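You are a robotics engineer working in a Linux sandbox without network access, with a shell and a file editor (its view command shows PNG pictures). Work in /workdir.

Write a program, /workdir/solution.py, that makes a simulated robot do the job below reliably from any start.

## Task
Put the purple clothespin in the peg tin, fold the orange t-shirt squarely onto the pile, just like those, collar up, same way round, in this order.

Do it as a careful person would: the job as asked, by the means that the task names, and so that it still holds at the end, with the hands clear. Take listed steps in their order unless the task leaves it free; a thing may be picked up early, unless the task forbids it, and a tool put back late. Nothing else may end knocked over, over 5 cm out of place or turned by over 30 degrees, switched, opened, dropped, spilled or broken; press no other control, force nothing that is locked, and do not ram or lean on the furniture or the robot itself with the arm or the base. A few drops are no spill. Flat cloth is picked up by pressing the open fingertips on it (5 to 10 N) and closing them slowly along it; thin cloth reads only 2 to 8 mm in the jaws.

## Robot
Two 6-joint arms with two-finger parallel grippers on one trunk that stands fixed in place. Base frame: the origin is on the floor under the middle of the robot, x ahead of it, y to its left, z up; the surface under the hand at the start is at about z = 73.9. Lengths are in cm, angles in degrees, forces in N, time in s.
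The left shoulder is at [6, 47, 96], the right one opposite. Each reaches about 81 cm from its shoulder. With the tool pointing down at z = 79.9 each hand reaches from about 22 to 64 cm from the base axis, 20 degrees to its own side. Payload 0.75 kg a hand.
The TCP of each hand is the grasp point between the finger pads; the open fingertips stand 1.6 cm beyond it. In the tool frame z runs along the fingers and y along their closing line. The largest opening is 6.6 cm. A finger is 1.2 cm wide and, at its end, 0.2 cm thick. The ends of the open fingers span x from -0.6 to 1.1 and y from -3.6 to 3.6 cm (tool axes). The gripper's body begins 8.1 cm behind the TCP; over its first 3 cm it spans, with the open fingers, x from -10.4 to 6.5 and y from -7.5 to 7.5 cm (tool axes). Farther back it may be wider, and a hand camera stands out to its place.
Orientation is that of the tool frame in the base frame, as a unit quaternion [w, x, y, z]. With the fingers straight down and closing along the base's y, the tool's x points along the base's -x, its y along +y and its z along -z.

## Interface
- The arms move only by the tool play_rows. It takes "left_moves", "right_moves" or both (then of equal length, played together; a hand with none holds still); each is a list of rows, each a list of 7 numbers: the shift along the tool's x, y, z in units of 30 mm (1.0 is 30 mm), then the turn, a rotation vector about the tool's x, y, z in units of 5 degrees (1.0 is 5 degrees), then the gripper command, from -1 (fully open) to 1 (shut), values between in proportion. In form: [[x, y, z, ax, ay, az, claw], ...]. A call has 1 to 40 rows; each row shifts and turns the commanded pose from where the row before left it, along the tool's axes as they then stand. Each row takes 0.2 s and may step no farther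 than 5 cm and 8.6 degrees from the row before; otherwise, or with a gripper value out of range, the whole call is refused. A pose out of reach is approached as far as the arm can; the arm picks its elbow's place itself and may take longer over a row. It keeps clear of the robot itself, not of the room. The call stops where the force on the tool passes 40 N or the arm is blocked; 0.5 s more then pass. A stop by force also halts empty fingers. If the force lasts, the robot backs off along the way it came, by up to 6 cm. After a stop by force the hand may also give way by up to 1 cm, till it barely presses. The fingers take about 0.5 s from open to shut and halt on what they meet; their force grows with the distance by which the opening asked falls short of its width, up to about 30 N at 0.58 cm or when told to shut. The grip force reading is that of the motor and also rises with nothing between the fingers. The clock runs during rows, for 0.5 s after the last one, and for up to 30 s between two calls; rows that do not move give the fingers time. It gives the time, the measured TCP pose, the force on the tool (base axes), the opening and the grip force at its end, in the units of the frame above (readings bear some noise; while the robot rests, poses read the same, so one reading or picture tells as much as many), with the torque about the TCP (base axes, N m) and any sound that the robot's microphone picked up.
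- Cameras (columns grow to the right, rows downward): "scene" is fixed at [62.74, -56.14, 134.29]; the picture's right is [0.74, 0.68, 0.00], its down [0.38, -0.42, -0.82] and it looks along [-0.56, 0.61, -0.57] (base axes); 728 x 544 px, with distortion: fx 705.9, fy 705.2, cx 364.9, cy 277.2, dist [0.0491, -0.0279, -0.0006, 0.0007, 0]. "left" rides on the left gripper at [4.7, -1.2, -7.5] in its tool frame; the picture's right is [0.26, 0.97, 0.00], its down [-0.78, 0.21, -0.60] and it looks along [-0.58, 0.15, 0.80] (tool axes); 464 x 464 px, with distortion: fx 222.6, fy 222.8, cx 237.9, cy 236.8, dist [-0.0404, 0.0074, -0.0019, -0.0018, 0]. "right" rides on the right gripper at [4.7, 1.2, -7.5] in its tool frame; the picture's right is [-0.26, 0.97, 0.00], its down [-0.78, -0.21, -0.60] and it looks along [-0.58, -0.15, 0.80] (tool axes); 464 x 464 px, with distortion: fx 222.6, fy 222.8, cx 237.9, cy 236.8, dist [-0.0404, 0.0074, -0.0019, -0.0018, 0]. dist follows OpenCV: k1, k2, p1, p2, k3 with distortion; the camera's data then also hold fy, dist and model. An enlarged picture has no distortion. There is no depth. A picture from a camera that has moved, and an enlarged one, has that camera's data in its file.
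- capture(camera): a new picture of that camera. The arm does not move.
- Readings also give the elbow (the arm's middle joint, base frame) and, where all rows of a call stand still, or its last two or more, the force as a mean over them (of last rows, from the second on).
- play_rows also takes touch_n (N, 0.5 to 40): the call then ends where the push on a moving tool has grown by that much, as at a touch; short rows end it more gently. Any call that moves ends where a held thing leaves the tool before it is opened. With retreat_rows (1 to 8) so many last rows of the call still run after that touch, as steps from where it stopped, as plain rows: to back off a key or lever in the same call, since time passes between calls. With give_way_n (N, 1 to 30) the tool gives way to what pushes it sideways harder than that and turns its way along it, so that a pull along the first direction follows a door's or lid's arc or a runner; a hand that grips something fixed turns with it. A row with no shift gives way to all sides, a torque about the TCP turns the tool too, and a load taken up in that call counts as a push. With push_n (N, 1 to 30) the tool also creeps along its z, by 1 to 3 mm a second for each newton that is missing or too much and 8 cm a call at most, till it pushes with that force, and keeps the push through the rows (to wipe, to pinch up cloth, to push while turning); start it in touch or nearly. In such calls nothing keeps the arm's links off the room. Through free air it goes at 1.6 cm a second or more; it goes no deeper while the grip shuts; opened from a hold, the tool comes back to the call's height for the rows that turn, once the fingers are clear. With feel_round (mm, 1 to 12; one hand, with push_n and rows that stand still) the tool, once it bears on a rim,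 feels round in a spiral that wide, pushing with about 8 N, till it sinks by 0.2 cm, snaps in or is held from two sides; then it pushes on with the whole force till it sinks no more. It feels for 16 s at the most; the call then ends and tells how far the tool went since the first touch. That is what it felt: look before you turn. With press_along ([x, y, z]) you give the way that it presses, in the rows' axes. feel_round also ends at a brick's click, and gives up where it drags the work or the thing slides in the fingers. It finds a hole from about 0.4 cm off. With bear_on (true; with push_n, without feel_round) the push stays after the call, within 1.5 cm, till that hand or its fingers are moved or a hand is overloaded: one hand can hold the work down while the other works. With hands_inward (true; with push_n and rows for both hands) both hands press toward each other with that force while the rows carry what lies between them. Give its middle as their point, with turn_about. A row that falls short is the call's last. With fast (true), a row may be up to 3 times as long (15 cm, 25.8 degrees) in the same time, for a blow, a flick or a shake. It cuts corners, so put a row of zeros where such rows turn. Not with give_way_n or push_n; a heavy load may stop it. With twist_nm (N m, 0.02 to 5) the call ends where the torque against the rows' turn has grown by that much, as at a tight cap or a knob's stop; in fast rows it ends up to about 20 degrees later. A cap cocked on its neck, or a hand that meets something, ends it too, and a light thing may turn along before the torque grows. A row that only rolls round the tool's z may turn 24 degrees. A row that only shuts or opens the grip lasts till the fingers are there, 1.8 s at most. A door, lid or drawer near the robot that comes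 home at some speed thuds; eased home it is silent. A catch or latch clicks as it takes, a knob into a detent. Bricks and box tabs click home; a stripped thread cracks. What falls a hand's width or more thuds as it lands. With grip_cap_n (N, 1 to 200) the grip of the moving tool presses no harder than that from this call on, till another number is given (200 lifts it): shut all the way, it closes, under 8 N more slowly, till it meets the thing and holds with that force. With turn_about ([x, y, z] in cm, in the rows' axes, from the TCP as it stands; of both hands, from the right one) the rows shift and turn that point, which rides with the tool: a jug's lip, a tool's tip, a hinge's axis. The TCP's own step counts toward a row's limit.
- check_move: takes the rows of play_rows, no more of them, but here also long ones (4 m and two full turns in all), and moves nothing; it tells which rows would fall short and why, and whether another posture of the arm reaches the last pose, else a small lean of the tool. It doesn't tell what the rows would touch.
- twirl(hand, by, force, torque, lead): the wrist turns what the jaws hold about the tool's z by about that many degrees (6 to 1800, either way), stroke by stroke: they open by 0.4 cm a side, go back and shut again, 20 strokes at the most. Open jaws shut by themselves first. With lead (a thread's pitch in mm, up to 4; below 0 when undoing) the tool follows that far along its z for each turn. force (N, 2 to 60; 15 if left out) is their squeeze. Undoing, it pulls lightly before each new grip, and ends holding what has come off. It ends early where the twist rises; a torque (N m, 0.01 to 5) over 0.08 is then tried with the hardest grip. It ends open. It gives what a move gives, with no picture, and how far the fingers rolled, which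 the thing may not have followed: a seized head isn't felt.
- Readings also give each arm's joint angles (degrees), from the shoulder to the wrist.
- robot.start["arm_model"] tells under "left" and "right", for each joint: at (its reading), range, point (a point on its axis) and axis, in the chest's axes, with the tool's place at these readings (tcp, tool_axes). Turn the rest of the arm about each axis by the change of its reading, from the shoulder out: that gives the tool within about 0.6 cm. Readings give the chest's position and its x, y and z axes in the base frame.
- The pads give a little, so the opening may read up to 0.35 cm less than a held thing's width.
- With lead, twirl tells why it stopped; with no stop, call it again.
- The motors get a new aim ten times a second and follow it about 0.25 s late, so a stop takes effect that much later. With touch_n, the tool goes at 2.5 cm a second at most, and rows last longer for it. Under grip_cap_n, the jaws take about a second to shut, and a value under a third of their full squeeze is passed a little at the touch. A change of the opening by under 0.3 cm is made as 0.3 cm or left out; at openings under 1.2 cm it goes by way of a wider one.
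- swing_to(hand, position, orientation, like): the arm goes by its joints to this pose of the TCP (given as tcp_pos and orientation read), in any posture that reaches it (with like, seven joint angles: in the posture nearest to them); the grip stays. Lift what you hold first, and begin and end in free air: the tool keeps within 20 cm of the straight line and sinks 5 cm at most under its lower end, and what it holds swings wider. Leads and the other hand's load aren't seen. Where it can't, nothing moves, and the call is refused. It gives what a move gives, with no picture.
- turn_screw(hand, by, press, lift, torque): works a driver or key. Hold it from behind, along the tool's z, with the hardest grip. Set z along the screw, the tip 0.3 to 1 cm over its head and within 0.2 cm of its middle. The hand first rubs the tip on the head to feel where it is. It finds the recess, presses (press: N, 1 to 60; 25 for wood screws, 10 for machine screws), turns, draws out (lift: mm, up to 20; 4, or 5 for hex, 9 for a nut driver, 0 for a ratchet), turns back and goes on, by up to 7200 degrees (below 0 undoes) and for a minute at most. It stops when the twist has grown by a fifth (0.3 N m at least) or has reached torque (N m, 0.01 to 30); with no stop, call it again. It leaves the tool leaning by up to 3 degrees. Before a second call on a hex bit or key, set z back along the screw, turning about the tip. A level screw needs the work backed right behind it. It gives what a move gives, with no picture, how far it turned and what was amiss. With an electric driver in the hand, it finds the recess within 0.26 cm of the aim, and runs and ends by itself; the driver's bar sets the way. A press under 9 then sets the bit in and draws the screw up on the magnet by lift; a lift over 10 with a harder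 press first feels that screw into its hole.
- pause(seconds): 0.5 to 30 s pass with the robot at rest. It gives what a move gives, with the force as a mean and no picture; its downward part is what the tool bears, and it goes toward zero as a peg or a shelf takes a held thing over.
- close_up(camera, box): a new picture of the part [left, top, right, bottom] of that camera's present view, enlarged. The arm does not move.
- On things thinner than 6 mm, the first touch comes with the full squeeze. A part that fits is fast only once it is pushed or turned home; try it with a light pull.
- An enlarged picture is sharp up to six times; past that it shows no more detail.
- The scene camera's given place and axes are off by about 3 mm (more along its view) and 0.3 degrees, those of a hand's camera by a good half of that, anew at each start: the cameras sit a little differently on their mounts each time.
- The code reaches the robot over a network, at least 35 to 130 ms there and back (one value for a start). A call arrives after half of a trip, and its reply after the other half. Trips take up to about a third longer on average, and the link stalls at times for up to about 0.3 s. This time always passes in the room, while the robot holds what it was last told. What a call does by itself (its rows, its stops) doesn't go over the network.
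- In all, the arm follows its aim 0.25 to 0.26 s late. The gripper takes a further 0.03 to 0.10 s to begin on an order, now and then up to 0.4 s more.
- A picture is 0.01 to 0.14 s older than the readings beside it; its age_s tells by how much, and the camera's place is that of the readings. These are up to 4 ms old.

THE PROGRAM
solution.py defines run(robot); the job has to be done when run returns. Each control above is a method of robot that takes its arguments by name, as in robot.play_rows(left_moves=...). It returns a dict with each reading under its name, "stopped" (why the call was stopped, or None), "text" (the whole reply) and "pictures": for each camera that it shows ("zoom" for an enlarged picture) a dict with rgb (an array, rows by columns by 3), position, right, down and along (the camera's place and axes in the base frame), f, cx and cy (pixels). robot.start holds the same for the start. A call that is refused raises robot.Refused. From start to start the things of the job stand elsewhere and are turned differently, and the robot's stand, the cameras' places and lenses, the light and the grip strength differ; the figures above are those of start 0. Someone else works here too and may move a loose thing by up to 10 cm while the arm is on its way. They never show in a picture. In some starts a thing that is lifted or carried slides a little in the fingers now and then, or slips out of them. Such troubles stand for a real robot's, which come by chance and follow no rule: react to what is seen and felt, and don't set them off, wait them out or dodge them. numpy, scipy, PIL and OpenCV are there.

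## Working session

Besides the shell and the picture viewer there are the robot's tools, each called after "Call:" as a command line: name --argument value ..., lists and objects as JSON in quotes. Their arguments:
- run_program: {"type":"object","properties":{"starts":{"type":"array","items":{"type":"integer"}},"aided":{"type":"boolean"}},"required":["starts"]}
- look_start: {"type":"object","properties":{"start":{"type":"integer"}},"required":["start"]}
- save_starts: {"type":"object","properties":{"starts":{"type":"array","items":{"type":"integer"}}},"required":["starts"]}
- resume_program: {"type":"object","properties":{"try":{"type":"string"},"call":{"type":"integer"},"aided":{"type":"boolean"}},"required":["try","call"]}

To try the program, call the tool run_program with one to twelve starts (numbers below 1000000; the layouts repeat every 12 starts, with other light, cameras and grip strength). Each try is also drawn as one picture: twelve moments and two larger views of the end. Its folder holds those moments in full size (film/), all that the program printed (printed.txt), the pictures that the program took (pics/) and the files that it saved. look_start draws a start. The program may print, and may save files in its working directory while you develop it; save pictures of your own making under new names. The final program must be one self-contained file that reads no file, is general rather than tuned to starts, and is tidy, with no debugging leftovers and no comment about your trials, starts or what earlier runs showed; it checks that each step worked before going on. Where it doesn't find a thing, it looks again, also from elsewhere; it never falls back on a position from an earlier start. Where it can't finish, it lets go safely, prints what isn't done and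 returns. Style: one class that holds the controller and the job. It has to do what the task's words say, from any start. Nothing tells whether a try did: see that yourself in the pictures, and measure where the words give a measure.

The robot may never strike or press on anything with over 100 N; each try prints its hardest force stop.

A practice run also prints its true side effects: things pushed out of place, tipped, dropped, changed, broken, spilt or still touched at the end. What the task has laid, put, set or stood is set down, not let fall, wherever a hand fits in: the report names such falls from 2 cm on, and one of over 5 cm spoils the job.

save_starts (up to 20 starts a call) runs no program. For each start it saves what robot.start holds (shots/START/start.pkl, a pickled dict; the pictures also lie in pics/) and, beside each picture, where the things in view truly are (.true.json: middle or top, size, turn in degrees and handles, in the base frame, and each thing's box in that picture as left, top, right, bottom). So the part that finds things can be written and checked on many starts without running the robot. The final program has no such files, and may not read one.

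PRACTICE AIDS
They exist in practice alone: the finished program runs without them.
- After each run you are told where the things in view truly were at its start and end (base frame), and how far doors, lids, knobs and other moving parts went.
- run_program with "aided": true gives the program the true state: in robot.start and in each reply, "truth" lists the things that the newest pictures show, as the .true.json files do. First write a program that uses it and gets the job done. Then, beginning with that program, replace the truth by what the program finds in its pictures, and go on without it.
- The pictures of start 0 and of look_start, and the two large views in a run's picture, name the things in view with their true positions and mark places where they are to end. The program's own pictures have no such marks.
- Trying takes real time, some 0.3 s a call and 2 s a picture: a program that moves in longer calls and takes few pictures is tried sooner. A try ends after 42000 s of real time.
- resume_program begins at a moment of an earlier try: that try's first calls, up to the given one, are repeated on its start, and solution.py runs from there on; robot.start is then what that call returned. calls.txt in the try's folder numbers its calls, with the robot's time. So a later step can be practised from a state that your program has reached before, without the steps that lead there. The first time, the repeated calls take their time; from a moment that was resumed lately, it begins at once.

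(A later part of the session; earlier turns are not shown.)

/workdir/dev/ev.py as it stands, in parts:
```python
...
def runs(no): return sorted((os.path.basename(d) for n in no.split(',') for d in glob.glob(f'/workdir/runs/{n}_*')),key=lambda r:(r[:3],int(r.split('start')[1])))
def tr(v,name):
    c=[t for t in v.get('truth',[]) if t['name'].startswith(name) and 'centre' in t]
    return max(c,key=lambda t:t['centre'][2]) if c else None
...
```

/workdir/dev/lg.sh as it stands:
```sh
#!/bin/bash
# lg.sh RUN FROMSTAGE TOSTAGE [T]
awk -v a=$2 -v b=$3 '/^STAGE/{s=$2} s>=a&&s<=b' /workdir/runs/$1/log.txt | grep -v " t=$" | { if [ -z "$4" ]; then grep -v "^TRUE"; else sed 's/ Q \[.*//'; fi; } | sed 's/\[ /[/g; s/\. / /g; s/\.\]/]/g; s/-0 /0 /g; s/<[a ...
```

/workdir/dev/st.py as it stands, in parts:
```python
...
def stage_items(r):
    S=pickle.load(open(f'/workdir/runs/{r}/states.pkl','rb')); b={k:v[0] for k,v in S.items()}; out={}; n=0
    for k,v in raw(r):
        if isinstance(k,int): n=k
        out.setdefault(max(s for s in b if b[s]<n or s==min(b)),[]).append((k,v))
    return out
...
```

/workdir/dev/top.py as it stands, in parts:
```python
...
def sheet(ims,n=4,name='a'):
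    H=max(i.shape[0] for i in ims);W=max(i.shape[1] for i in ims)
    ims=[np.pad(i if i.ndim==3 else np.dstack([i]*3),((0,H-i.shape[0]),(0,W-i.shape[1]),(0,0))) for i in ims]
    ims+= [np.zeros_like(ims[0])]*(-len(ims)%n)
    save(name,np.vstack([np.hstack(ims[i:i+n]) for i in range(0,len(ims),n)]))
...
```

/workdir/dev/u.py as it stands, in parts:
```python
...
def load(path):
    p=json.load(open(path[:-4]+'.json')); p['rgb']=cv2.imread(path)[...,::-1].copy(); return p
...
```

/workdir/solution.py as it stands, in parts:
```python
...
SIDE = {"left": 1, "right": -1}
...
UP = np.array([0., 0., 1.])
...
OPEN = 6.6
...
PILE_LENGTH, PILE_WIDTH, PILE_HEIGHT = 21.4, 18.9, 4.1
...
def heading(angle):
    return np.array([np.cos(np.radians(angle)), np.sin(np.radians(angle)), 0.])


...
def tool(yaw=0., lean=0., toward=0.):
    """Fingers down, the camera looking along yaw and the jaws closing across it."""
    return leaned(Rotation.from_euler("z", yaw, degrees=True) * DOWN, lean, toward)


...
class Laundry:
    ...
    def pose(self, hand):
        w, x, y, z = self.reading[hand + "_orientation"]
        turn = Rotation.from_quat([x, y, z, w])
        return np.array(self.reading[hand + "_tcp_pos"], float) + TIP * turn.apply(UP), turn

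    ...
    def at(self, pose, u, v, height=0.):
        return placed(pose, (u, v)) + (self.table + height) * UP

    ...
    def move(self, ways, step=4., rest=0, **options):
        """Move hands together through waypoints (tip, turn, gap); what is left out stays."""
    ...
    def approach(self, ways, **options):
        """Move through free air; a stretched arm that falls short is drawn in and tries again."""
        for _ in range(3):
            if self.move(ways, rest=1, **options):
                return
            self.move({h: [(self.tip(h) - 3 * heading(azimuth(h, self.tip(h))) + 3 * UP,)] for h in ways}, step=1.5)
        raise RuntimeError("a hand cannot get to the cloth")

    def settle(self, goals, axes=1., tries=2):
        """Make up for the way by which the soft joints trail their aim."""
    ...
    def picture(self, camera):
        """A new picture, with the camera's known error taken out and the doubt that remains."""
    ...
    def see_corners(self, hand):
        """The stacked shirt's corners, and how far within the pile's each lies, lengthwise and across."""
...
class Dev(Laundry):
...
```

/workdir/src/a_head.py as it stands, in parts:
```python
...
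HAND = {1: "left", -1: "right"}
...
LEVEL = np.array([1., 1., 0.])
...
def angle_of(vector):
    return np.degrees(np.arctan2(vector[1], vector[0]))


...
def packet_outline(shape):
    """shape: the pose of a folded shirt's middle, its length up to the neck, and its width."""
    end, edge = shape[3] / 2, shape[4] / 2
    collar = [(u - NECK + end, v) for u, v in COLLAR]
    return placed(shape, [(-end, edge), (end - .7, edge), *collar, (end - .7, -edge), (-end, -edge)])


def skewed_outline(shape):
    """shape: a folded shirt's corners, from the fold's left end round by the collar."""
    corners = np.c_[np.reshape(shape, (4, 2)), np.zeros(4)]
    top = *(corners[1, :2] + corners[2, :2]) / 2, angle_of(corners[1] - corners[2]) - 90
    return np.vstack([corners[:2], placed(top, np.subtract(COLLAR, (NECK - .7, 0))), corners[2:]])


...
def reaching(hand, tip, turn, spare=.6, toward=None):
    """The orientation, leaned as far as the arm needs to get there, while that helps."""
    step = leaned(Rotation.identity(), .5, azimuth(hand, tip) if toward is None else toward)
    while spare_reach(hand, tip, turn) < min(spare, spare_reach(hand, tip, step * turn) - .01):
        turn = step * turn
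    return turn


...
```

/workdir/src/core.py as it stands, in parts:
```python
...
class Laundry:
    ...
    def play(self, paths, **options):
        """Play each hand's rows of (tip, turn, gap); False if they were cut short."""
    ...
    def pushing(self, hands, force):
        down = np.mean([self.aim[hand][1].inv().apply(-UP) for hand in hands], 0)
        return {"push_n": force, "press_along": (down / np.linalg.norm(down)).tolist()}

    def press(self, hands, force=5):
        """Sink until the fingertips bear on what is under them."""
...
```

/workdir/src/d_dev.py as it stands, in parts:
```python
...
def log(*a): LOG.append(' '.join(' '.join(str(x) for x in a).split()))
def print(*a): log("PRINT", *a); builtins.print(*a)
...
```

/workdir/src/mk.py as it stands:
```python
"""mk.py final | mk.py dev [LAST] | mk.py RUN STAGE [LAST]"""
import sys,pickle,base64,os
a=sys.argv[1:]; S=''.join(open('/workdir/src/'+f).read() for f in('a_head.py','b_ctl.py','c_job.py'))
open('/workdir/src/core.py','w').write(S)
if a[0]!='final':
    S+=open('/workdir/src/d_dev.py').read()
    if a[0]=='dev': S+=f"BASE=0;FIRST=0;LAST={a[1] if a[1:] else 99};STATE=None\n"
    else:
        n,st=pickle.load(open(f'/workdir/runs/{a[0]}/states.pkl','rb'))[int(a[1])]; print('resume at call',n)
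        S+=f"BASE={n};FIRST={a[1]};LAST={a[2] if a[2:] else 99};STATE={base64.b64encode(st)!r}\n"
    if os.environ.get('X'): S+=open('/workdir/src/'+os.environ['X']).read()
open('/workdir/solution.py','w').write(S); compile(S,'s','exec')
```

View /workdir/pics/a.png

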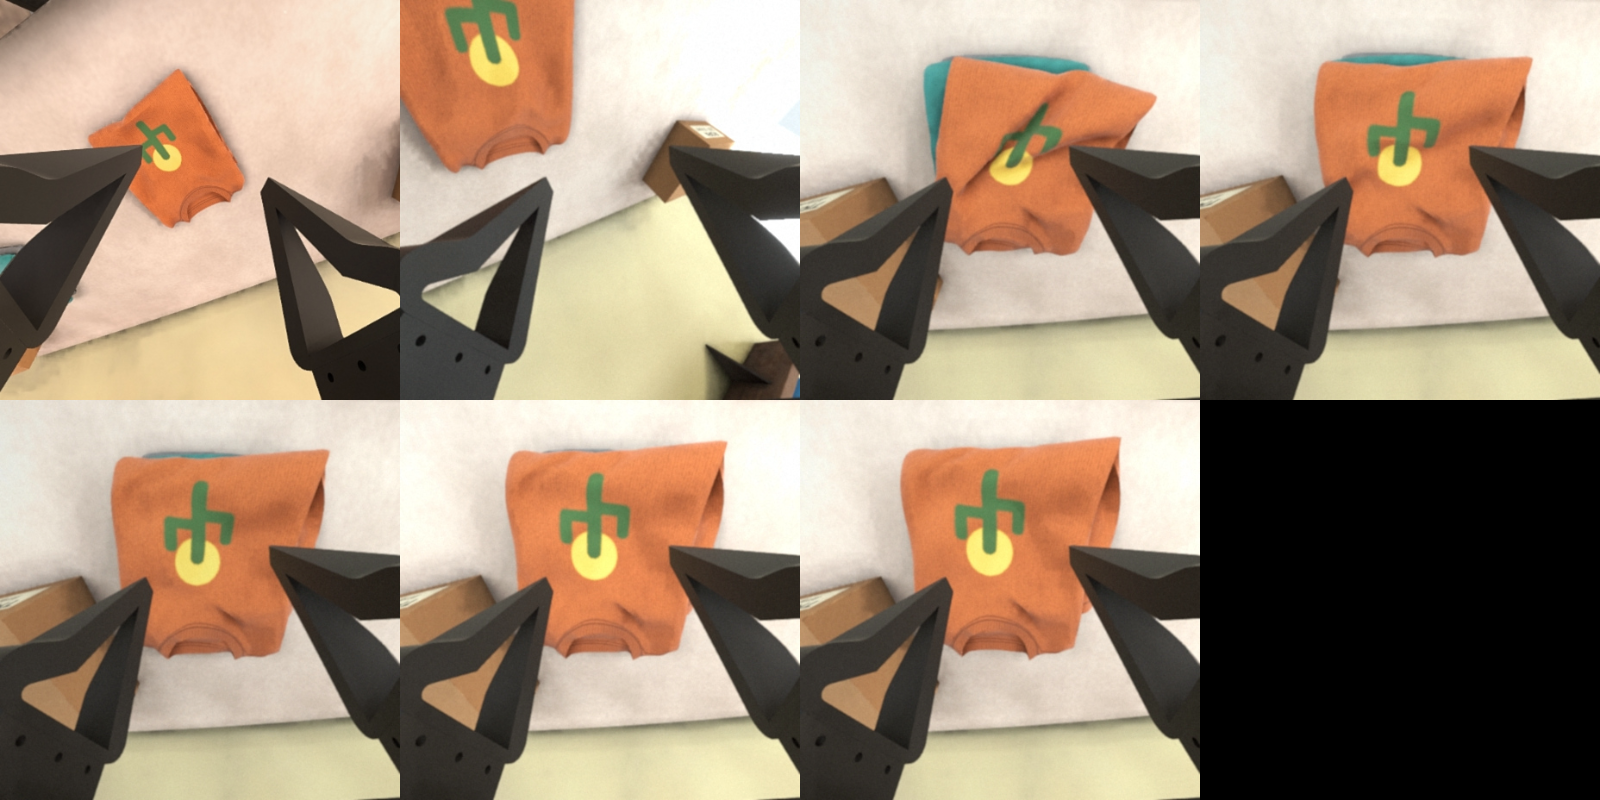

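```bash
cd /workdir && cat src/x_t.py; cat > src/x_t.py <<'EOF'
def square_up(self):
    self.reading = self.robot.r.start; self.aim = {h: self.pose(h) for h in SIDE}; self.gap = dict.fromkeys(SIDE, OPEN)
    hand, yaw = "right", self.pile[2]
    for u in (-5.5, 1):
        turn = tool(yaw + 90)
        p = self.at(self.pile, u, 14, PILE_HEIGHT - .8)
        self.approach({hand: [(p + 7 * UP, turn, 4.), (p,)]})
        self.settle({hand: p})
        self.picture(hand)
        a = self.aim[hand][0]; way = -heading(yaw + 90)
        self.move({hand: [(a + 3.6 * way,), (a + 5.2 * way + 1.4 * UP,)]}, step=.8, rest=1)
        self.picture(hand)
        self.move({hand: [(a + 2.5 * way + 1.4 * UP,), (a + 2.5 * way + 8 * UP,)]}, step=1.3)
        self.see_corners(hand)
Dev.square_up = square_up
EOF
X=x_t.py python3 src/mk.py 056_start654320 6 && sed -i 's/^BASE=184/BASE=233/' solution.py; tail -3 runs/056_start654320/calls.txt | cut -c1-200
```

```text
BASE=87
def ffs(s):
    s.reading = s.robot.r.pause(seconds=.5)
    s.aim = {h: s.pose(h) for h in SIDE}; s.gap = dict.fromkeys(SIDE, OPEN)
    Laundry.fold_first_side(s)
Dev.fold_first_side = ffs
resume at call 184
231 284.4 s capture
232 285.9 s play_rows
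233 285.9 s capture
```

Call:
resume_program --try "056_start654320" --call 232 --aided true

```text
start 654320: the program ran to its end; ended at 315 s after 23 calls; force stops 0; side effects: none; picture: runs/057_start654320/film.png
truly, at the start (base frame, cm): purple clothespin middle [28.4, 46.8, 75.2], turned -62.0 degrees; peg tin top [30.3, -25.0, 75.1], turned 168.0 degrees; orange t-shirt middle [50.4, 11.2, 74.9], its own corners (two of the hem, then the upper outer ends) [[29.0, -7.8, 74.9], [25.6, 25.3, 74.9], [59.2, 37.4, 75.0], [64.3, -12.8, 75.0]], the middle of its top edge [70.5, 13.2, 74.8], 100% lying open; peg tin middle [30.3, -25.0, 76.7], turned -102.0 degrees; clothespin jaw middle [27.7, 46.4, 75.2], turned to -0.0 degrees (shut 0.0, open 14.0); folded child t-shirt middle [55.0, -36.7, 77.8], turned -98.0 degrees
truly, at the end (base frame, cm): purple clothespin middle [29.9, -24.5, 75.4], turned 1.0 degrees; peg tin top [30.3, -25.0, 75.1], turned 168.0 degrees; orange t-shirt middle [53.8, -36.5, 79.9], its own corners (two of the hem, then the upper outer ends) [[60.4, -31.2, 79.7], [60.7, -41.0, 80.0], [56.3, -34.3, 79.3], [59.3, -41.8, 80.6]], the middle of its top edge [66.0, -39.2, 79.0], 32% lying open; folded child t-shirt middle [55.0, -36.7, 77.8], turned -97.0 degrees; folded child t-shirt middle [54.9, -36.9, 75.7], turned -100.0 degrees; peg tin middle [30.3, -25.0, 76.7], turned -102.0 degrees; clothespin jaw middle [30.0, -24.5, 76.2], turned to -0.0 degrees (shut 0.0, open 14.0); rag carton middle [66.6, -62.3, 80.7], turned -84.0 degrees; mending carton middle [64.1, 65.7, 80.7], turned -94.0 degrees
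truly, parts that move: clothespin jaw turns from 0 (shut) to 14 (open) degrees: -0 at the start, -0 to -0 on the way, -0 at the end
```

```bash
cd /workdir/dev && ./lg.sh 057_start654320 6 6 | cut -c1-200; cat > x41.py <<'EOF'
from st import *
T=[cv2.resize(dec(v['pic'])['rgb'],(400,400)) for k,v in raw(sys.argv[1]) if isinstance(k,int) and 'pic' in v]
sheet(T[-12:],4)
EOF
python3 x41.py 057_start654320
```

```text
STAGE 6 square_up call 233 table 74.79 squint [4.9 2.8 1.4] [-3 -3.3 -0.7] w=0
234 approach t=289.1 | r [51.9 -21.7 79.9] d=[1 0.1 1.8] l=2 F=[1 0 1] g=3.99/0
235 settle t=290.0 | r [51.2 -21.9 78.2] d=[1.1 0.1 0.1] l=2 F=[0 1 2] g=3.99/0
237 square_up t=292.5 | r [50 -26.7 78.1] d=[0.5 0.4 -1.4] l=1 F=[4 2 -2] g=3.99/0
239 square_up t=294.9 | r [50 -24.9 84.9] d=[0.3 -0.4 -1.2] l=1 F=[-1 0 -2] g=3.99/0
240 rise t=295.7 | r [50 -24.9 88.2] d=[0.3 -0.4 -0.6] l=1 F=[0 0 -1] g=3.99/0
241 look_down t=298.5 | r [51.9 -35.8 90.6] d=[0.1 0.2 0.8] l=11 F=[-3 -1 0] g=6.61/0
243 look_down t=299.9 | r [51.7 -35.8 97.8] d=[-0.1 0.3 -0.9] l=12 F=[0 1 -3] g=6.61/0
FIT shirt [44.5 -25.1 65.8 -28.9 62.4 -47.8 43.7 -44.2] cov 0.88 out 0.00 guess [44.9 -26 65.1]
245 approach t=303.5 | r [58.4 -22.5 79.3] d=[1 0.1 1.2] l=2 F=[1 0 0] g=3.99/0
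246 settle t=304.4 | r [57.3 -23 77.1] d=[0.8 -0.3 -0.9] l=1 F=[4 2 0] g=3.99/0
247 settle t=305.2 | r [57 -22.8 77.3] d=[0.4 -0.4 -1.3] l=1 F=[-1 0 -1] g=3.99/0
249 square_up t=307.6 | r [56.4 -27.2 78.9] d=[0.4 0.4 -0.4] l=1 F=[5 3 0] g=3.99/0
251 square_up t=310.0 | r [56.5 -25.1 84.9] d=[0.2 -0.3 -1.1] l=1 F=[0 0 -2] g=3.99/0
252 rise t=310.8 | r [56.4 -25.2 88.3] d=[0.1 -0.4 -0.5] l=1 F=[0 0 -2] g=3.99/0
253 look_down t=313.6 | r [52.3 -35.8 89.9] d=[0.5 0.3 0.1] l=11 F=[4 1 -1] g=6.61/0
255 look_down t=315.0 | r [52.1 -35.8 98.7] d=[0.3 0.2 -0.1] l=12 F=[-1 0 -2] g=6.61/0
FIT shirt [44.4 -24.9 65.7 -28.9 62.4 -47.9 43.8 -44.2] cov 0.91 out 0.00 guess [44.9 -26 65.1]
```

View /workdir/pics/a.png

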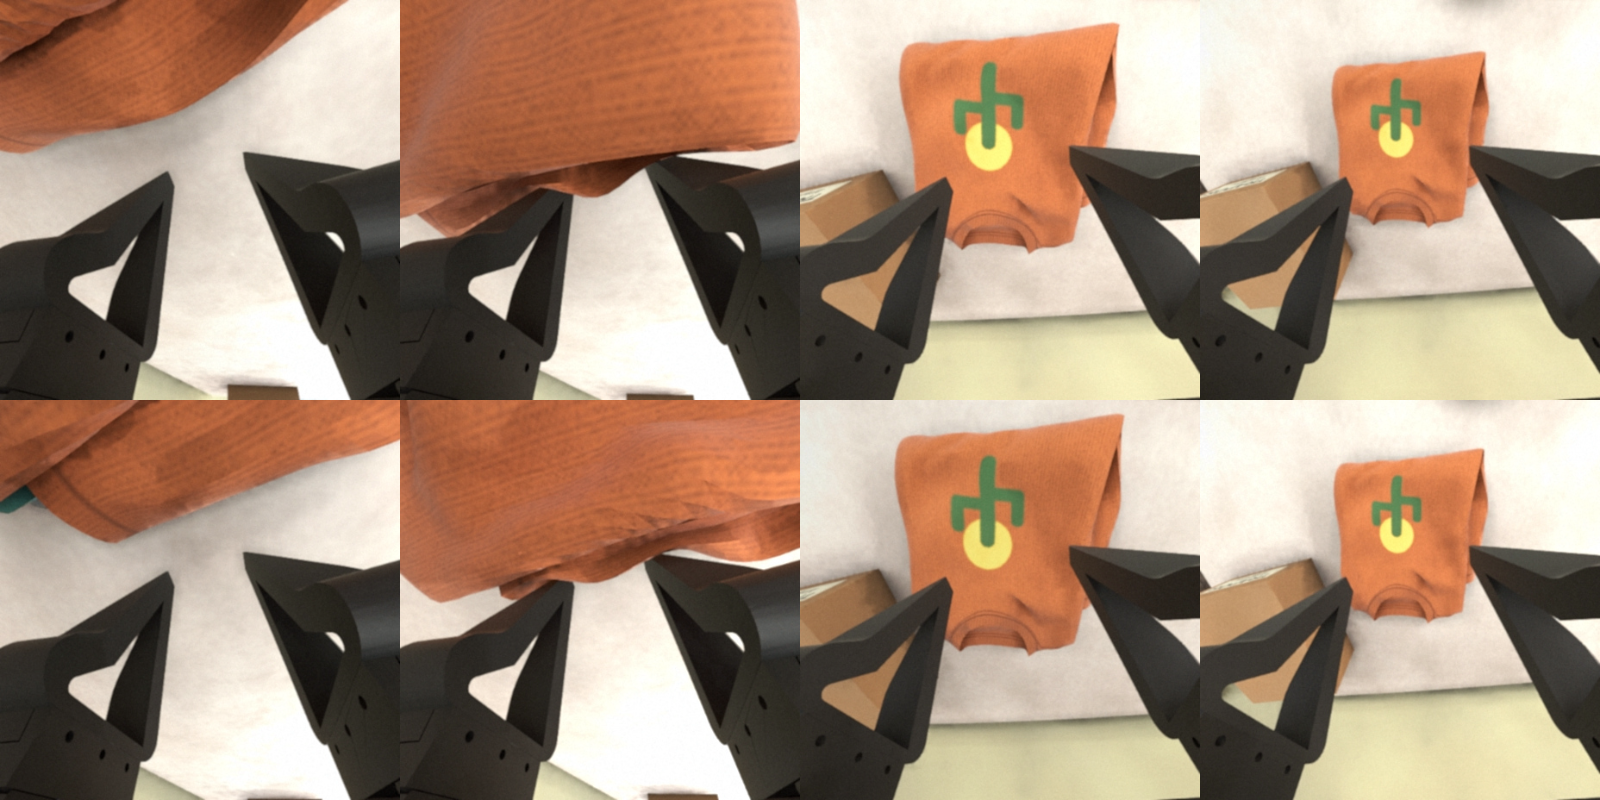

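```bash
cd /workdir/dev && cat > x42.py <<'EOF'
from st import *
A=pickle.load(open('land.pkl','rb'))
for a in sorted(A,key=lambda a:a['gap']):
    r=a['run']
    if r.startswith('045'): continue
    S=pickle.load(open(f'/workdir/runs/{r}/states.pkl','rb')); s6=pickle.loads(S[6][1]); sh=pickle.loads(S[3][1])['shirt']; I=stage_items(r)
    L={int(l.split()[0]):l.split()[1] for l in open(f'/workdir/runs/{r}/log.txt') if l[0].isdigit()}
    pk=[v for k,v in I[5] if k=='fit'][-1]['res'][0]
    C=[(L[k],v) for k,v in I[5] if isinstance(k,int) and tr(v,'orange')]
    def rel(v,yaw):
        t=tr(v,'orange'); d=np.array(t['own_corners']); return (d-t['centre'])@core.heading(yaw+90)
    b=[v for n,v in C if n.startswith('press')][-1]; sc=[v for n,v in C if n.startswith('scoop')]; e=C[-1][1]
    o=lambda v:np.array(tr(v,'orange')['own_corners'])@core.heading(pk[2]+90)
    r0,r1=rel(b,pk[2]),rel(e,s6['pile'][2]); cg=[v['right_finger_gap'] for n,v in C if n.startswith('carry')]
    print(f"{r[:3]} {r[9:]:>7} gap {a['gap']:.2f} {cg[-1]:.2f} skew {a['skew']:4.1f} W {a['W']:.1f} bite {a['W']/2+a['offv']:.1f} w {sh[4:6]} {sh[7:9]} v {r0} push {o(sc[-2])-o(b)} sep {(r1[0]-r1[1])-(r0[0]-r0[1]):4.1f} low {(r1[0]-r1[3])-(r0[0]-r0[3]):4.1f}")
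EOF
python3 x42.py
```

```text
056  917515 gap 0.70 0.66 skew  0.2 W 17.8 bite 4.4 w [7.9 8.8] [9.1 8.4] v [ 2.8 -2.1  4.8 -4.8] push [0.1 0.1 0.  0.1] sep  0.9 low  0.3
056  654320 gap 0.73 0.70 skew  4.5 W 18.5 bite 4.9 w [9.  9.2] [9.6 8.3] v [ 3.2 -3.8  1.5 -4.3] push [0.  0.3 0.  0.4] sep  2.6 low  2.6
056   18189 gap 0.76 0.68 skew  3.0 W 19.2 bite 4.5 w [8.6 9.7] [9.2 8.6] v [ 2.  -2.3  2.7 -2.8] push [0.1 0.2 0.1 0.2] sep  1.0 low  0.7
056  524295 gap 0.76 0.73 skew  2.1 W 17.6 bite 4.6 w [7.6 8.7] [7.8 9.6] v [ 1.8  0.5  0.6 -5. ] push [0.  0.1 0.1 0.2] sep -0.4 low -0.5
055   55503 gap 0.80 0.80 skew  3.3 W 17.8 bite 4.5 w [9.3 8.5] [8.5 8.6] v [ 2.8 -4.   3.3 -5.1] push [0.1 0.3 0.  0.2] sep -0.3 low -0.1
051  593007 gap 0.81 0.75 skew  1.7 W 17.7 bite 4.8 w [7.7 9.2] [9.4 9. ] v [ 0.7 -2.4  3.7 -4.5] push [0.  0.  0.  0.1] sep  0.5 low  0.5
051   48002 gap 0.83 0.76 skew -0.5 W 16.8 bite 4.6 w [7.1 8.8] [8.7 8.6] v [ 0.8 -0.8  5.3 -5. ] push [0.  0.  0.  0.1] sep  0.4 low -0.1
051   61204 gap 0.84 0.78 skew  4.8 W 18.2 bite 4.7 w [6.9 9.1] [9.4 9. ] v [ 1.1 -1.4  2.  -4.3] push [0.1 0.1 0.  0.1] sep  0.4 low -0.1
055  123457 gap 0.84 0.76 skew -0.9 W 18.7 bite 4.5 w [7.6 9.6] [9.3 8.6] v [ 1.2 -3.4  3.8 -2.6] push [0.  0.2 0.  0.1] sep  0.7 low -0.7
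051   15608 gap 0.85 0.80 skew -0.9 W 16.8 bite 4.9 w [8.5 7.9] [8.  7.8] v [ 0.6 -1.6  5.4 -5.6] push [0.6 0.7 0.4 0.9] sep  0.7 low  0.9
055  240007 gap 0.86 0.77 skew  2.0 W 17.6 bite 4.6 w [8.8 8. ] [8.4 8.7] v [ 2.7 -2.2  3.4 -5. ] push [0.7 0.9 0.6 0.8] sep  0.5 low  0.4
056  655373 gap 0.86 0.80 skew -1.2 W 17.6 bite 4.7 w [7.  9.7] [9. 9.] v [ 2.4 -1.3  5.5 -4.2] push [0.  0.1 0.  0.1] sep  1.1 low  1.1
051    2405 gap 0.87 0.84 skew -1.2 W 17.6 bite 4.5 w [7.6 8.8] [9.9 8.9] v [ 1.8 -2.9  2.8 -4.4] push [0.1 0.2 0.1 0.3] sep  0.3 low  0.0
055  700008 gap 0.87 0.80 skew  3.4 W 17.1 bite 5.0 w [7.7 8.7] [8.9 9.3] v [ 2.2 -1.4  3.9 -4.8] push [0.1 0.2 0.1 0.1] sep -0.1 low -0.4
055  812342 gap 0.87 0.74 skew  0.3 W 17.6 bite 4.6 w [8.9 8.9] [8.8 8.8] v [ 4.8 -2.2  4.3 -4.5] push [0.1 0.3 0.1 0.2] sep  1.0 low  0.9
051  371005 gap 0.89 0.81 skew  0.1 W 18.6 bite 4.6 w [8.6 8.8] [9.5 8.3] v [ 2.  -3.8  3.3 -4. ] push [0.1 0.2 0.  0.3] sep  0.6 low  0.5
056  262153 gap 0.89 0.82 skew -1.2 W 17.8 bite 4.5 w [7.3 9.4] [8.3 8.9] v [ 1.7 -1.5  3.4 -3.8] push [0.1 0.  0.  0. ] sep  0.5 low -0.3
051  270009 gap 0.91 0.85 skew  2.1 W 19.8 bite 5.0 w [8.7 8.9] [9.5 9.6] v [ 3.6 -2.7  1.8 -3.6] push [0.1 0.3 0.  0.2] sep  0.2 low  0.1
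056   49163 gap 0.93 0.87 skew  0.5 W 17.1 bite 4.6 w [8.4 8.4] [8.1 9. ] v [ 1.5 -1.2  2.7 -5.7] push [ 0.  -0.   0.   0.1] sep  0.1 low -0.2
051   39610 gap 0.94 0.91 skew -0.6 W 17.5 bite 5.0 w [7.8 8.2] [9.9 8.3] v [ 2.6 -4.3  5.5 -5.8] push [0.1 0.1 0.1 0.2] sep  0.5 low -0.1
056  393218 gap 0.94 0.83 skew -0.2 W 17.0 bite 4.7 w [7.6 8.9] [8.8 8.4] v [ 1.3 -1.5  5.4 -4.9] push [0. 0. 0. 0.] sep  0.3 low -0.2
056  480010 gap 0.96 0.91 skew -0.9 W 17.3 bite 4.3 w [7.5 7.9] [9.3 9.1] v [ 1.9 -2.4  5.3 -6.3] push [0.  0.1 0.  0.4] sep  0.4 low -0.2
055  900004 gap 0.97 0.88 skew  4.3 W 17.7 bite 4.5 w [8.8 8. ] [8.5 9.5] v [ 2.2 -1.1  3.4 -4.8] push [0.1 0.2 0.1 0.2] sep -0.1 low -0.5
056  900004 gap 0.97 0.90 skew  1.6 W 17.0 bite 4.4 w [8.  7.8] [8.4 9.3] v [ 2.3 -0.4  2.8 -5.8] push [-0.   0.1  0.   0.2] sep  1.7 low  1.2
051    2411 gap 0.99 0.92 skew -4.0 W 16.9 bite 5.0 w [8.1 7.5] [8.6 8.9] v [ 2.1 -1.6  4.9 -6.4] push [0.  0.1 0.  0.2] sep  1.0 low  0.4
055   18189 gap 0.99 0.95 skew -1.4 W 18.0 bite 4.7 w [7.7 8.9] [6.6 9.4] v [ 2.1 -2.5  5.  -4.3] push [0.1 0.2 0.  0.2] sep  2.5 low  1.8
055   77778 gap 0.99 0.87 skew  0.3 W 17.0 bite 4.5 w [8.7 7.3] [9.1 9.3] v [ 2.5 -2.6  4.9 -6.5] push [0.1 0.3 0.1 0.4] sep  0.2 low -0.7
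055  333329 gap 0.99 0.92 skew -2.6 W 17.2 bite 5.0 w [8.1 8.7] [8.3 8.9] v [ 1.8 -1.8  3.6 -5.6] push [0.  0.  0.  0.1] sep  0.7 low  1.2
056  131076 gap 1.03 0.97 skew  3.2 W 17.3 bite 4.5 w [7.8 8.3] [9.4 8.7] v [ 0.9 -2.8  4.7 -5.1] push [0.1 0.1 0.  0.2] sep  0.2 low -0.3
056  786438 gap 1.03 0.95 skew  0.5 W 17.6 bite 4.2 w [8.6 8.6] [8.7 8.9] v [ 1.4 -1.7  3.1 -5.3] push [0.  0.1 0.  0.2] sep  0.6 low  0.4
051    1206 gap 1.04 0.90 skew -0.2 W 17.9 bite 4.7 w [8.  8.4] [8.8 9.2] v [ 3.8 -1.5  3.2 -5.2] push [0.6 1.  0.6 0.9] sep -0.0 low -0.3
055  999995 gap 1.09 1.02 skew -5.0 W 16.9 bite 4.7 w [8.4 8.3] [8.5 7.9] v [ 0.7 -2.   1.5 -5.4] push [0.4 0.6 0.3 0.6] sep  2.0 low  2.0
```

```bash
cd /workdir && cat > src/x_t.py <<'EOF'
LEAN, DEPTH = 40, 2.8
def scoop(self, hand, edge, yaw, depth):
    depth = DEPTH
    inward, gap = heading(yaw - 90 * SIDE[hand]), 6.
    turn = reaching(hand, edge + (depth + 3) * inward + 2 * UP, tool(yaw, LEAN, angle_of(inward)), 1., yaw)
    across = turn.apply([0, 1, 0])
    across *= np.sign(across[2])
    tip = edge - 2 * inward + across * gap / 2
    self.approach({hand: [(tip + 7 * UP, turn, gap), (tip + 1.8 * UP,)]})
    self.settle({hand: tip}, LEVEL)
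    self.press([hand], 4)
    self.picture(hand)
    self.move({hand: [(self.aim[hand][0] + (depth + 2.5) * inward,)]}, step=.8, **self.pushing([hand], 3))
    self.picture(hand)
    tip, turn = self.aim[hand]
    self.play({hand: [(tip - .42 * (gap - g) * across, turn, g) for g in (4.5, 3, 1.5, 0, 0)]})
    self.picture(hand)
    return True
Dev.scoop = scoop
def square_up(self):
    hand, yaw = HAND[-self.free], self.pile[2]
    self.move({hand: [(self.at(self.pile, u, -6 * self.free, PILE_HEIGHT + height), tool(yaw), 2.5)
                      for u in (2.5, 6, -2) for height in (7, .8, .8, 6.5)]}, step=1.6)
    self.see_corners(hand)
Dev.square_up = square_up
EOF
X=x_t.py python3 src/mk.py 056_start654320 5
```

```text
resume at call 168
```

Call:
resume_program --try "056_start654320" --call 168 --aided true

```text
start 654320: the program ran to its end; ended at 236 s after 24 calls; force stops 0; side effects: none; picture: runs/058_start654320/film.png
truly, at the start (base frame, cm): purple clothespin middle [28.4, 46.8, 75.2], turned -62.0 degrees; peg tin top [30.3, -25.0, 75.1], turned 168.0 degrees; orange t-shirt middle [50.4, 11.2, 74.9], its own corners (two of the hem, then the upper outer ends) [[29.0, -7.8, 74.9], [25.6, 25.3, 74.9], [59.2, 37.4, 75.0], [64.3, -12.8, 75.0]], the middle of its top edge [70.5, 13.2, 74.8], 100% lying open; peg tin middle [30.3, -25.0, 76.7], turned -102.0 degrees; clothespin jaw middle [27.7, 46.4, 75.2], turned to -0.0 degrees (shut 0.0, open 14.0); folded child t-shirt middle [55.0, -36.7, 77.8], turned -98.0 degrees
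truly, at the end (base frame, cm): purple clothespin middle [29.9, -24.5, 75.4], turned 1.0 degrees; peg tin top [30.3, -25.0, 75.1], turned 168.0 degrees; orange t-shirt middle [54.9, -36.1, 80.0], its own corners (two of the hem, then the upper outer ends) [[61.2, -33.1, 79.7], [61.4, -41.2, 80.0], [56.6, -34.8, 79.3], [60.1, -41.4, 80.7]], the middle of its top edge [66.5, -38.6, 79.1], 29% lying open; folded child t-shirt middle [55.0, -36.7, 77.8], turned -98.0 degrees; folded child t-shirt middle [54.9, -36.9, 75.7], turned -100.0 degrees; peg tin middle [30.3, -25.0, 76.7], turned -102.0 degrees; clothespin jaw middle [30.0, -24.5, 76.2], turned to -0.0 degrees (shut 0.0, open 14.0); rag carton middle [66.6, -62.3, 80.7], turned -84.0 degrees; mending carton middle [64.1, 65.7, 80.7], turned -94.0 degrees
truly, parts that move: clothespin jaw turns from 0 (shut) to 14 (open) degrees: -0 at the start, -0 to -0 on the way, -0 at the end
```

```bash
cd /workdir && sed -i 's/^LEAN, DEPTH = .*/LEAN, DEPTH = 47, 3.6/' src/x_t.py && X=x_t.py python3 src/mk.py 056_start654320 5
```

```text
resume at call 168
```

Call:
resume_program --try "056_start654320" --call 168 --aided true

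```text
start 654320: the program ran to its end; ended at 236 s after 24 calls; force stops 0; side effects: none; picture: runs/059_start654320/film.png
truly, at the start (base frame, cm): purple clothespin middle [28.4, 46.8, 75.2], turned -62.0 degrees; peg tin top [30.3, -25.0, 75.1], turned 168.0 degrees; orange t-shirt middle [50.4, 11.2, 74.9], its own corners (two of the hem, then the upper outer ends) [[29.0, -7.8, 74.9], [25.6, 25.3, 74.9], [59.2, 37.4, 75.0], [64.3, -12.8, 75.0]], the middle of its top edge [70.5, 13.2, 74.8], 100% lying open; peg tin middle [30.3, -25.0, 76.7], turned -102.0 degrees; clothespin jaw middle [27.7, 46.4, 75.2], turned to -0.0 degrees (shut 0.0, open 14.0); folded child t-shirt middle [55.0, -36.7, 77.8], turned -98.0 degrees
truly, at the end (base frame, cm): purple clothespin middle [29.9, -24.5, 75.4], turned 1.0 degrees; peg tin top [30.3, -25.0, 75.1], turned 168.0 degrees; orange t-shirt middle [55.8, -34.2, 79.8], its own corners (two of the hem, then the upper outer ends) [[62.1, -30.4, 79.8], [61.4, -39.5, 79.9], [57.8, -32.8, 79.3], [60.7, -39.9, 80.6]], the middle of its top edge [67.2, -37.8, 77.6], 30% lying open; folded child t-shirt middle [55.1, -36.9, 77.8], turned -97.0 degrees; folded child t-shirt middle [54.9, -36.9, 75.7], turned -100.0 degrees; peg tin middle [30.3, -25.0, 76.7], turned -102.0 degrees; clothespin jaw middle [30.0, -24.5, 76.2], turned to -0.0 degrees (shut 0.0, open 14.0); rag carton middle [66.6, -62.3, 80.7], turned -84.0 degrees; mending carton middle [64.1, 65.7, 80.7], turned -94.0 degrees
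truly, parts that move: clothespin jaw turns from 0 (shut) to 14 (open) degrees: -0 at the start, -0 to -0 on the way, -0 at the end
```

```bash
cd /workdir/dev && python3 sq.py 058,059; for r in 058 059; do ./lg.sh ${r}_start654320 5 5 | grep -E "scoop|carry|settle|press"; done; cat > x41.py <<'EOF'
from st import *
T=[]
for r in runs(sys.argv[1]): T+=[cv2.resize(dec(v['pic'])['rgb'],(400,400)) for k,v in raw(r) if isinstance(k,int) and 'pic' in v][2:6]
sheet(T,4)
EOF
python3 x41.py 058,059
```

```text
 654320 fit -9.8,10.8 10.2,9.4 9.4,-9.4 -9.7,-7.9 | neck [11.7 -0.3] top 3.8 Q -10.3,10.5 10.8,9.8 10.6,-8.7 -10.2,-7.9
 654320 fit -7.9,12.6 9.3,10.1 9.7,-9.4 -9.6,-5.2 | neck [12.1  0.6] top 3.5 Q -7.8,13.5 11.7,10.8 11.1,-8.1 -10.2,-4.8
175 settle t=204.5 | r [47.7 3.8 78.3] d=[0.5 0 -0.9] l=42 F=[2 3 -1] g=5.98/0
176 press t=206.0 | r [47.8 3.8 77.8] d=[0.6 0.1 -1.1] l=42 F=[0 0 0] g=5.98/0
177 press t=207.2 | r [47.7 3.8 77.1] d=[0.6 0.1 -0.2] l=42 F=[-4 -5 7] g=5.98/0
179 scoop t=209.2 | r [47.6 8.6 77 ] d=[1.1 -0.4 0.3] l=42 F=[-4 -6 4] g=5.98/0
181 scoop t=211.4 | r [47 8.4 75.9] d=[-0.1 1.2 0.8] l=43 F=[2 4 5] g=0.84/33
183 carry t=220.0 | r [56.8 -37.6 83.8] d=[0.2 4.2 3.4] l=4 F=[3 1 0] g=0.77/32
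184 carry t=221.4 | r [57 -40.5 80.8] d=[0.5 1.4 0.4] l=5 F=[0 0 2] g=0.77/32
185 settle t=222.2 | r [56.7 -41.1 80 ] d=[0.6 2 0 ] l=5 F=[4 4 6] g=0.77/31
175 settle t=204.4 | r [47.6 3.6 78.8] d=[0.6 0 -0.6] l=49 F=[2 1 0] g=5.98/0
176 press t=206.0 | r [47.6 3.7 78 ] d=[0.6 0.1 -1.4] l=49 F=[0 0 0] g=5.98/0
177 press t=207.2 | r [47.6 3.7 77.6] d=[0.6 0.1 0 ] l=49 F=[-5 -8 10] g=5.95/0
179 scoop t=209.4 | r [47.4 9 77.5] d=[1.3 -0.6 0.3] l=49 F=[-5 -7 5] g=5.98/0
181 scoop t=211.0 | r [46.8 9 76.3] d=[0 1 0.9] l=50 F=[-1 0 4] g=0.7/17
183 carry t=219.7 | r [56.6 -37 83.5] d=[0.1 4.2 3.1] l=4 F=[4 1 -1] g=0.53/33
184 carry t=221.0 | r [57 -40 80.8] d=[0.4 1.2 0.5] l=5 F=[1 1 2] g=0.53/33
185 settle t=221.8 | r [56.7 -40.4 80.2] d=[0.5 1.9 -0.1] l=5 F=[3 3 5] g=0.53/33
```

View /workdir/pics/a.png

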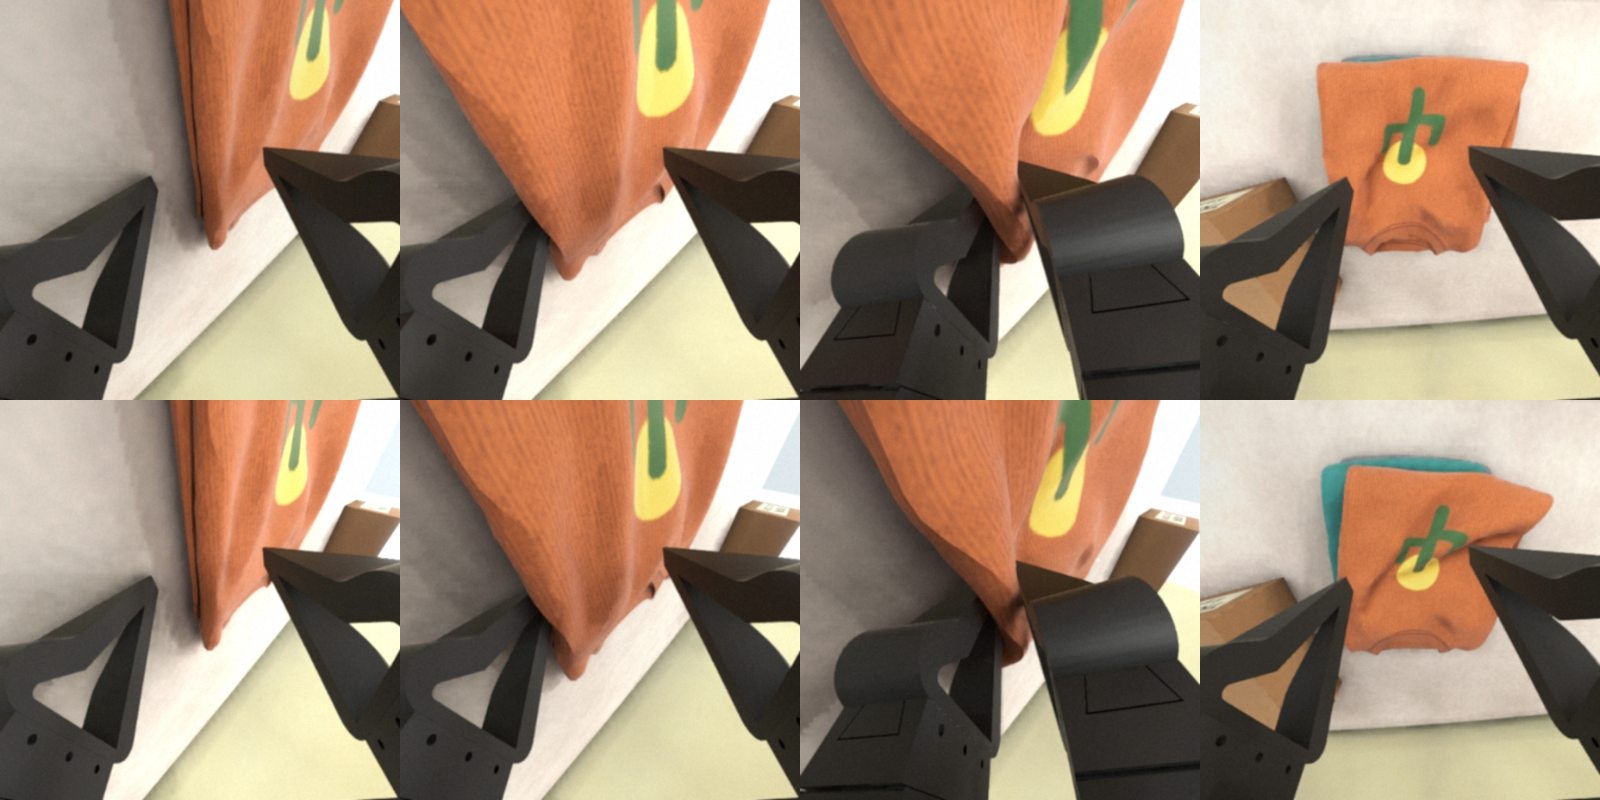

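```bash
cd /workdir/dev && for r in 058 059; do ./lg.sh ${r}_start654320 5 5 T | sed -n '/^177/,/^186/p' | grep -v "TRUE [fpcrm]" | cut -c1-200; done
```

```text
177 press t=207.2 | r [47.7 3.8 77.1] d=[0.6 0.1 -0.2] l=42 F=[-4 -5 7] g=5.98/0
179 scoop t=209.2 | r [47.6 8.6 77 ] d=[1.1 -0.4 0.3] l=42 F=[-4 -6 4] g=5.98/0
TRUE orange t-shirt mid [43.6, 13.6, 75.9] own [[49 17.3 75.5] [51.3 10.8 75.8] [44.8 15.1 75.1] [50 10.1 76.6]] neck [56.0, 14.6, 74.8] top 78.3
181 scoop t=211.4 | r [47 8.4 75.9] d=[-0.1 1.2 0.8] l=43 F=[2 4 5] g=0.84/33
TRUE orange t-shirt mid [43.4, 13.4, 75.9] own [[48.9 17.3 75.5] [50.8 10.7 75.8] [44.8 15.1 75.1] [49.5 9.9 76.8]] neck [55.6, 13.8, 74.8] top 79.2
183 carry t=220.0 | r [56.8 -37.6 83.8] d=[0.2 4.2 3.4] l=4 F=[3 1 0] g=0.77/32
TRUE orange t-shirt mid [55.1, -32.9, 81.2] own [[60.9 -30.4 79.9] [61.4 -37.8 81.7] [56.4 -32.1 79.9] [60.5 -37.2 83.5]] neck [65.3, -35.9, 79.0] top 88.0
184 carry t=221.4 | r [57 -40.5 80.8] d=[0.5 1.4 0.4] l=5 F=[0 0 2] g=0.77/32
TRUE orange t-shirt mid [55.2, -35.3, 80.3] own [[61.2 -32.6 79.7] [61.6 -40.2 80 ] [56.7 -34.4 79.3] [60.6 -40.4 80.8]] neck [66.0, -37.7, 79.0] top 85.2
185 settle t=222.2 | r [56.7 -41.1 80 ] d=[0.6 2 0 ] l=5 F=[4 4 6] g=0.77/31
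TRUE orange t-shirt mid [55.1, -35.7, 80.1] own [[61.2 -32.8 79.7] [61.5 -40.5 80 ] [56.6 -34.6 79.3] [60.3 -40.8 80.5]] neck [66.4, -38.1, 79.0] top 84.5
186 tow_onto_pile t=224.5 | r [55.5 -44.4 85.2] d=[-0.4 0.7 -1.9] l=5 F=[0 1 -1] g=5.04/0
177 press t=207.2 | r [47.6 3.7 77.6] d=[0.6 0.1 0 ] l=49 F=[-5 -8 10] g=5.95/0
179 scoop t=209.4 | r [47.4 9 77.5] d=[1.3 -0.6 0.3] l=49 F=[-5 -7 5] g=5.98/0
TRUE orange t-shirt mid [43.7, 14.2, 75.9] own [[48.8 18.2 75.5] [51.4 11.9 75.8] [44.8 15.8 75.1] [50.1 11.2 76.7]] neck [56.0, 15.8, 74.8] top 78.1
181 scoop t=211.0 | r [46.8 9 76.3] d=[0 1 0.9] l=50 F=[-1 0 4] g=0.7/17
TRUE orange t-shirt mid [43.4, 14.2, 75.9] own [[48.7 18.4 75.5] [50.8 11.8 75.9] [44.7 16.1 75.1] [49.8 10.9 76.8]] neck [55.6, 15.4, 74.8] top 79.2
TRUE orange t-shirt mid [43.4, 14.2, 75.9] own [[48.7 18.4 75.5] [50.8 11.8 75.9] [44.7 16.1 75.1] [49.8 10.9 76.8]] neck [55.6, 15.4, 74.8] top 79.2
183 carry t=219.7 | r [56.6 -37 83.5] d=[0.1 4.2 3.1] l=4 F=[4 1 -1] g=0.53/33
TRUE orange t-shirt mid [55.7, -31.6, 80.4] own [[61.6 -28.2 79.4] [61.5 -36.3 81.1] [57.2 -30.4 79.4] [60.9 -36.3 82.6]] neck [66.4, -35.0, 79.0] top 87.9
184 carry t=221.0 | r [57 -40 80.8] d=[0.4 1.2 0.5] l=5 F=[1 1 2] g=0.53/33
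TRUE orange t-shirt mid [56.0, -33.7, 80.0] own [[61.9 -30.3 79.8] [61.8 -38.6 80 ] [57.6 -32.5 79.3] [61.2 -39.1 80.8]] neck [67.4, -36.7, 78.0] top 85.2
185 settle t=221.8 | r [56.7 -40.4 80.2] d=[0.5 1.9 -0.1] l=5 F=[3 3 5] g=0.53/33
TRUE orange t-shirt mid [55.9, -34.0, 80.0] own [[61.9 -30.5 79.8] [61.6 -38.9 80 ] [57.7 -32.7 79.3] [60.9 -39.6 80.7]] neck [67.2, -37.2, 77.9] top 84.5
186 tow_onto_pile t=224.2 | r [55.6 -43.6 85.3] d=[-0.4 0.6 -1.9] l=5 F=[0 0 -1] g=5.0/0
```

```bash
cd /workdir/dev && cat > x43.py <<'EOF'
from st import *
for r in runs(sys.argv[1]):
    S=pickle.load(open(f'/workdir/runs/{r}/states.pkl','rb'))
    if 6 not in S: continue
    pile=pickle.loads(S[6][1])['pile']; o=r
    for k,v in stage_items(r).get(6,[]):
        if k=='fit' and v['thing']=='shirt' and len(v['res'][0])==8:
            wanted=core.packet_outline(pile)[[0,1,-2,-1]]-.5*core.heading(pile[2]); c=core.skewed_outline(v['res'][0])[[0,1,-2,-1]]
            gaps=(wanted-c)@np.c_[core.heading(pile[2]),core.heading(pile[2]+90)]*core.CORNERS
            pulls=np.maximum(gaps-np.c_[gaps[[1,0,3,2],0],gaps[::-1,1]],0)/2; pulls[:,0]=np.maximum(pulls[:,0],gaps[:,0]-[1.5,.6,.6,1.5])
            n=np.linalg.norm(pulls,axis=1); o+=f' | c{n.argmax()} {n.max():.1f} ({gaps.min():.1f}..{gaps.max():.1f})'
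    print(o)
EOF
python3 x43.py 051,055,056
```

```text
051_start1206 | c0 0.8 (-1.0..1.1)
051_start2405 | c0 0.8 (-0.8..1.5)
051_start2411 | c0 3.1 (-2.5..3.6) | c2 1.1 (-0.5..1.7) | c3 1.1 (-0.6..1.5) | c2 0.9 (-0.4..1.6)
051_start15608 | c2 1.7 (-1.0..2.4) | c3 1.5 (-0.7..1.9) | c2 0.9 (-0.3..1.8)
051_start39610 | c0 1.3 (-0.6..2.7) | c0 0.5 (-0.3..1.4)
051_start48002 | c2 0.7 (-0.0..1.6)
051_start61204 | c3 3.4 (-3.0..3.9) | c0 1.9 (-1.2..2.6) | c3 0.6 (-0.8..1.0)
051_start270009 | c1 1.4 (-1.9..1.4) | c3 0.5 (-1.0..0.7)
051_start371005 | c2 0.7 (-0.8..2.1)
051_start593007 | c0 1.8 (-1.5..2.0) | c3 1.1 (-1.0..1.7) | c3 0.9 (-1.0..1.4)
055_start18189 | c0 2.2 (-1.6..2.9) | c2 2.0 (-1.7..2.3) | c1 0.5 (-0.6..0.9)
055_start55503 | c3 2.6 (-2.0..3.1) | c3 0.9 (-1.4..1.4)
055_start77778 | c0 1.0 (-0.6..1.7) | c0 0.4 (-0.6..0.9)
055_start123457 | c0 1.2 (-1.4..1.9) | c0 0.5 (-1.3..1.1)
055_start240007 | c3 2.1 (-1.0..2.5) | c3 0.8 (-1.0..0.9)
055_start333329 | c0 1.6 (-0.9..2.6) | c2 0.7 (-0.4..1.4)
055_start700008 | c3 2.7 (-2.0..3.6) | c0 1.8 (-1.0..2.5) | c0 0.8 (-1.1..1.3)
055_start812342 | c2 1.2 (-0.6..1.8) | c3 1.9 (-0.8..3.1) | c0 0.4 (-0.9..0.8)
055_start900004 | c0 2.7 (-2.8..2.7) | c0 6.5 (-4.0..8.0) | c0 5.8 (-4.5..7.3) | c2 6.4 (-3.9..6.4) | c2 6.6 (-2.9..7.0) | c2 6.4 (-2.4..6.7)
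055_start999995 | c0 3.4 (-2.5..4.4) | c2 1.5 (-0.9..2.2) | c3 0.9 (-0.6..1.6)
056_start18189 | c2 3.0 (-1.9..3.6) | c3 2.9 (-1.0..4.4) | c0 1.4 (-1.4..1.4) | c3 0.8 (-0.7..1.5)
056_start49163 | c1 0.5 (-0.1..1.1)
056_start131076 | c3 2.3 (-1.7..2.9) | c0 2.1 (-1.7..2.4) | c0 0.8 (-1.0..1.4)
056_start262153 | c0 1.0 (-1.0..2.0)
056_start393218 | c2 0.6 (-0.0..1.5)
056_start480010 | c0 2.2 (-1.4..2.8) | c1 0.9 (-0.6..1.8)
056_start524295 | c3 1.8 (-1.0..2.5) | c0 1.4 (-0.7..2.1) | c3 0.8 (-0.6..1.6)
056_start654320 | c3 4.1 (-4.0..4.2) | c3 1.5 (-1.8..1.9) | c3 1.3 (-1.4..1.5) | c3 1.1 (-1.5..1.4) | c3 1.0 (-1.7..0.9)
056_start655373 | c3 1.5 (-0.4..2.7) | c0 0.9 (-0.6..1.6)
056_start786438 | c0 1.1 (-0.7..2.0) | c3 0.6 (-0.5..1.4)
056_start900004 | c0 1.7 (-1.0..2.3) | c3 0.8 (-0.4..1.5)
056_start917515 | c3 1.4 (-1.2..1.5) | c3 0.7 (-1.0..1.7)
```

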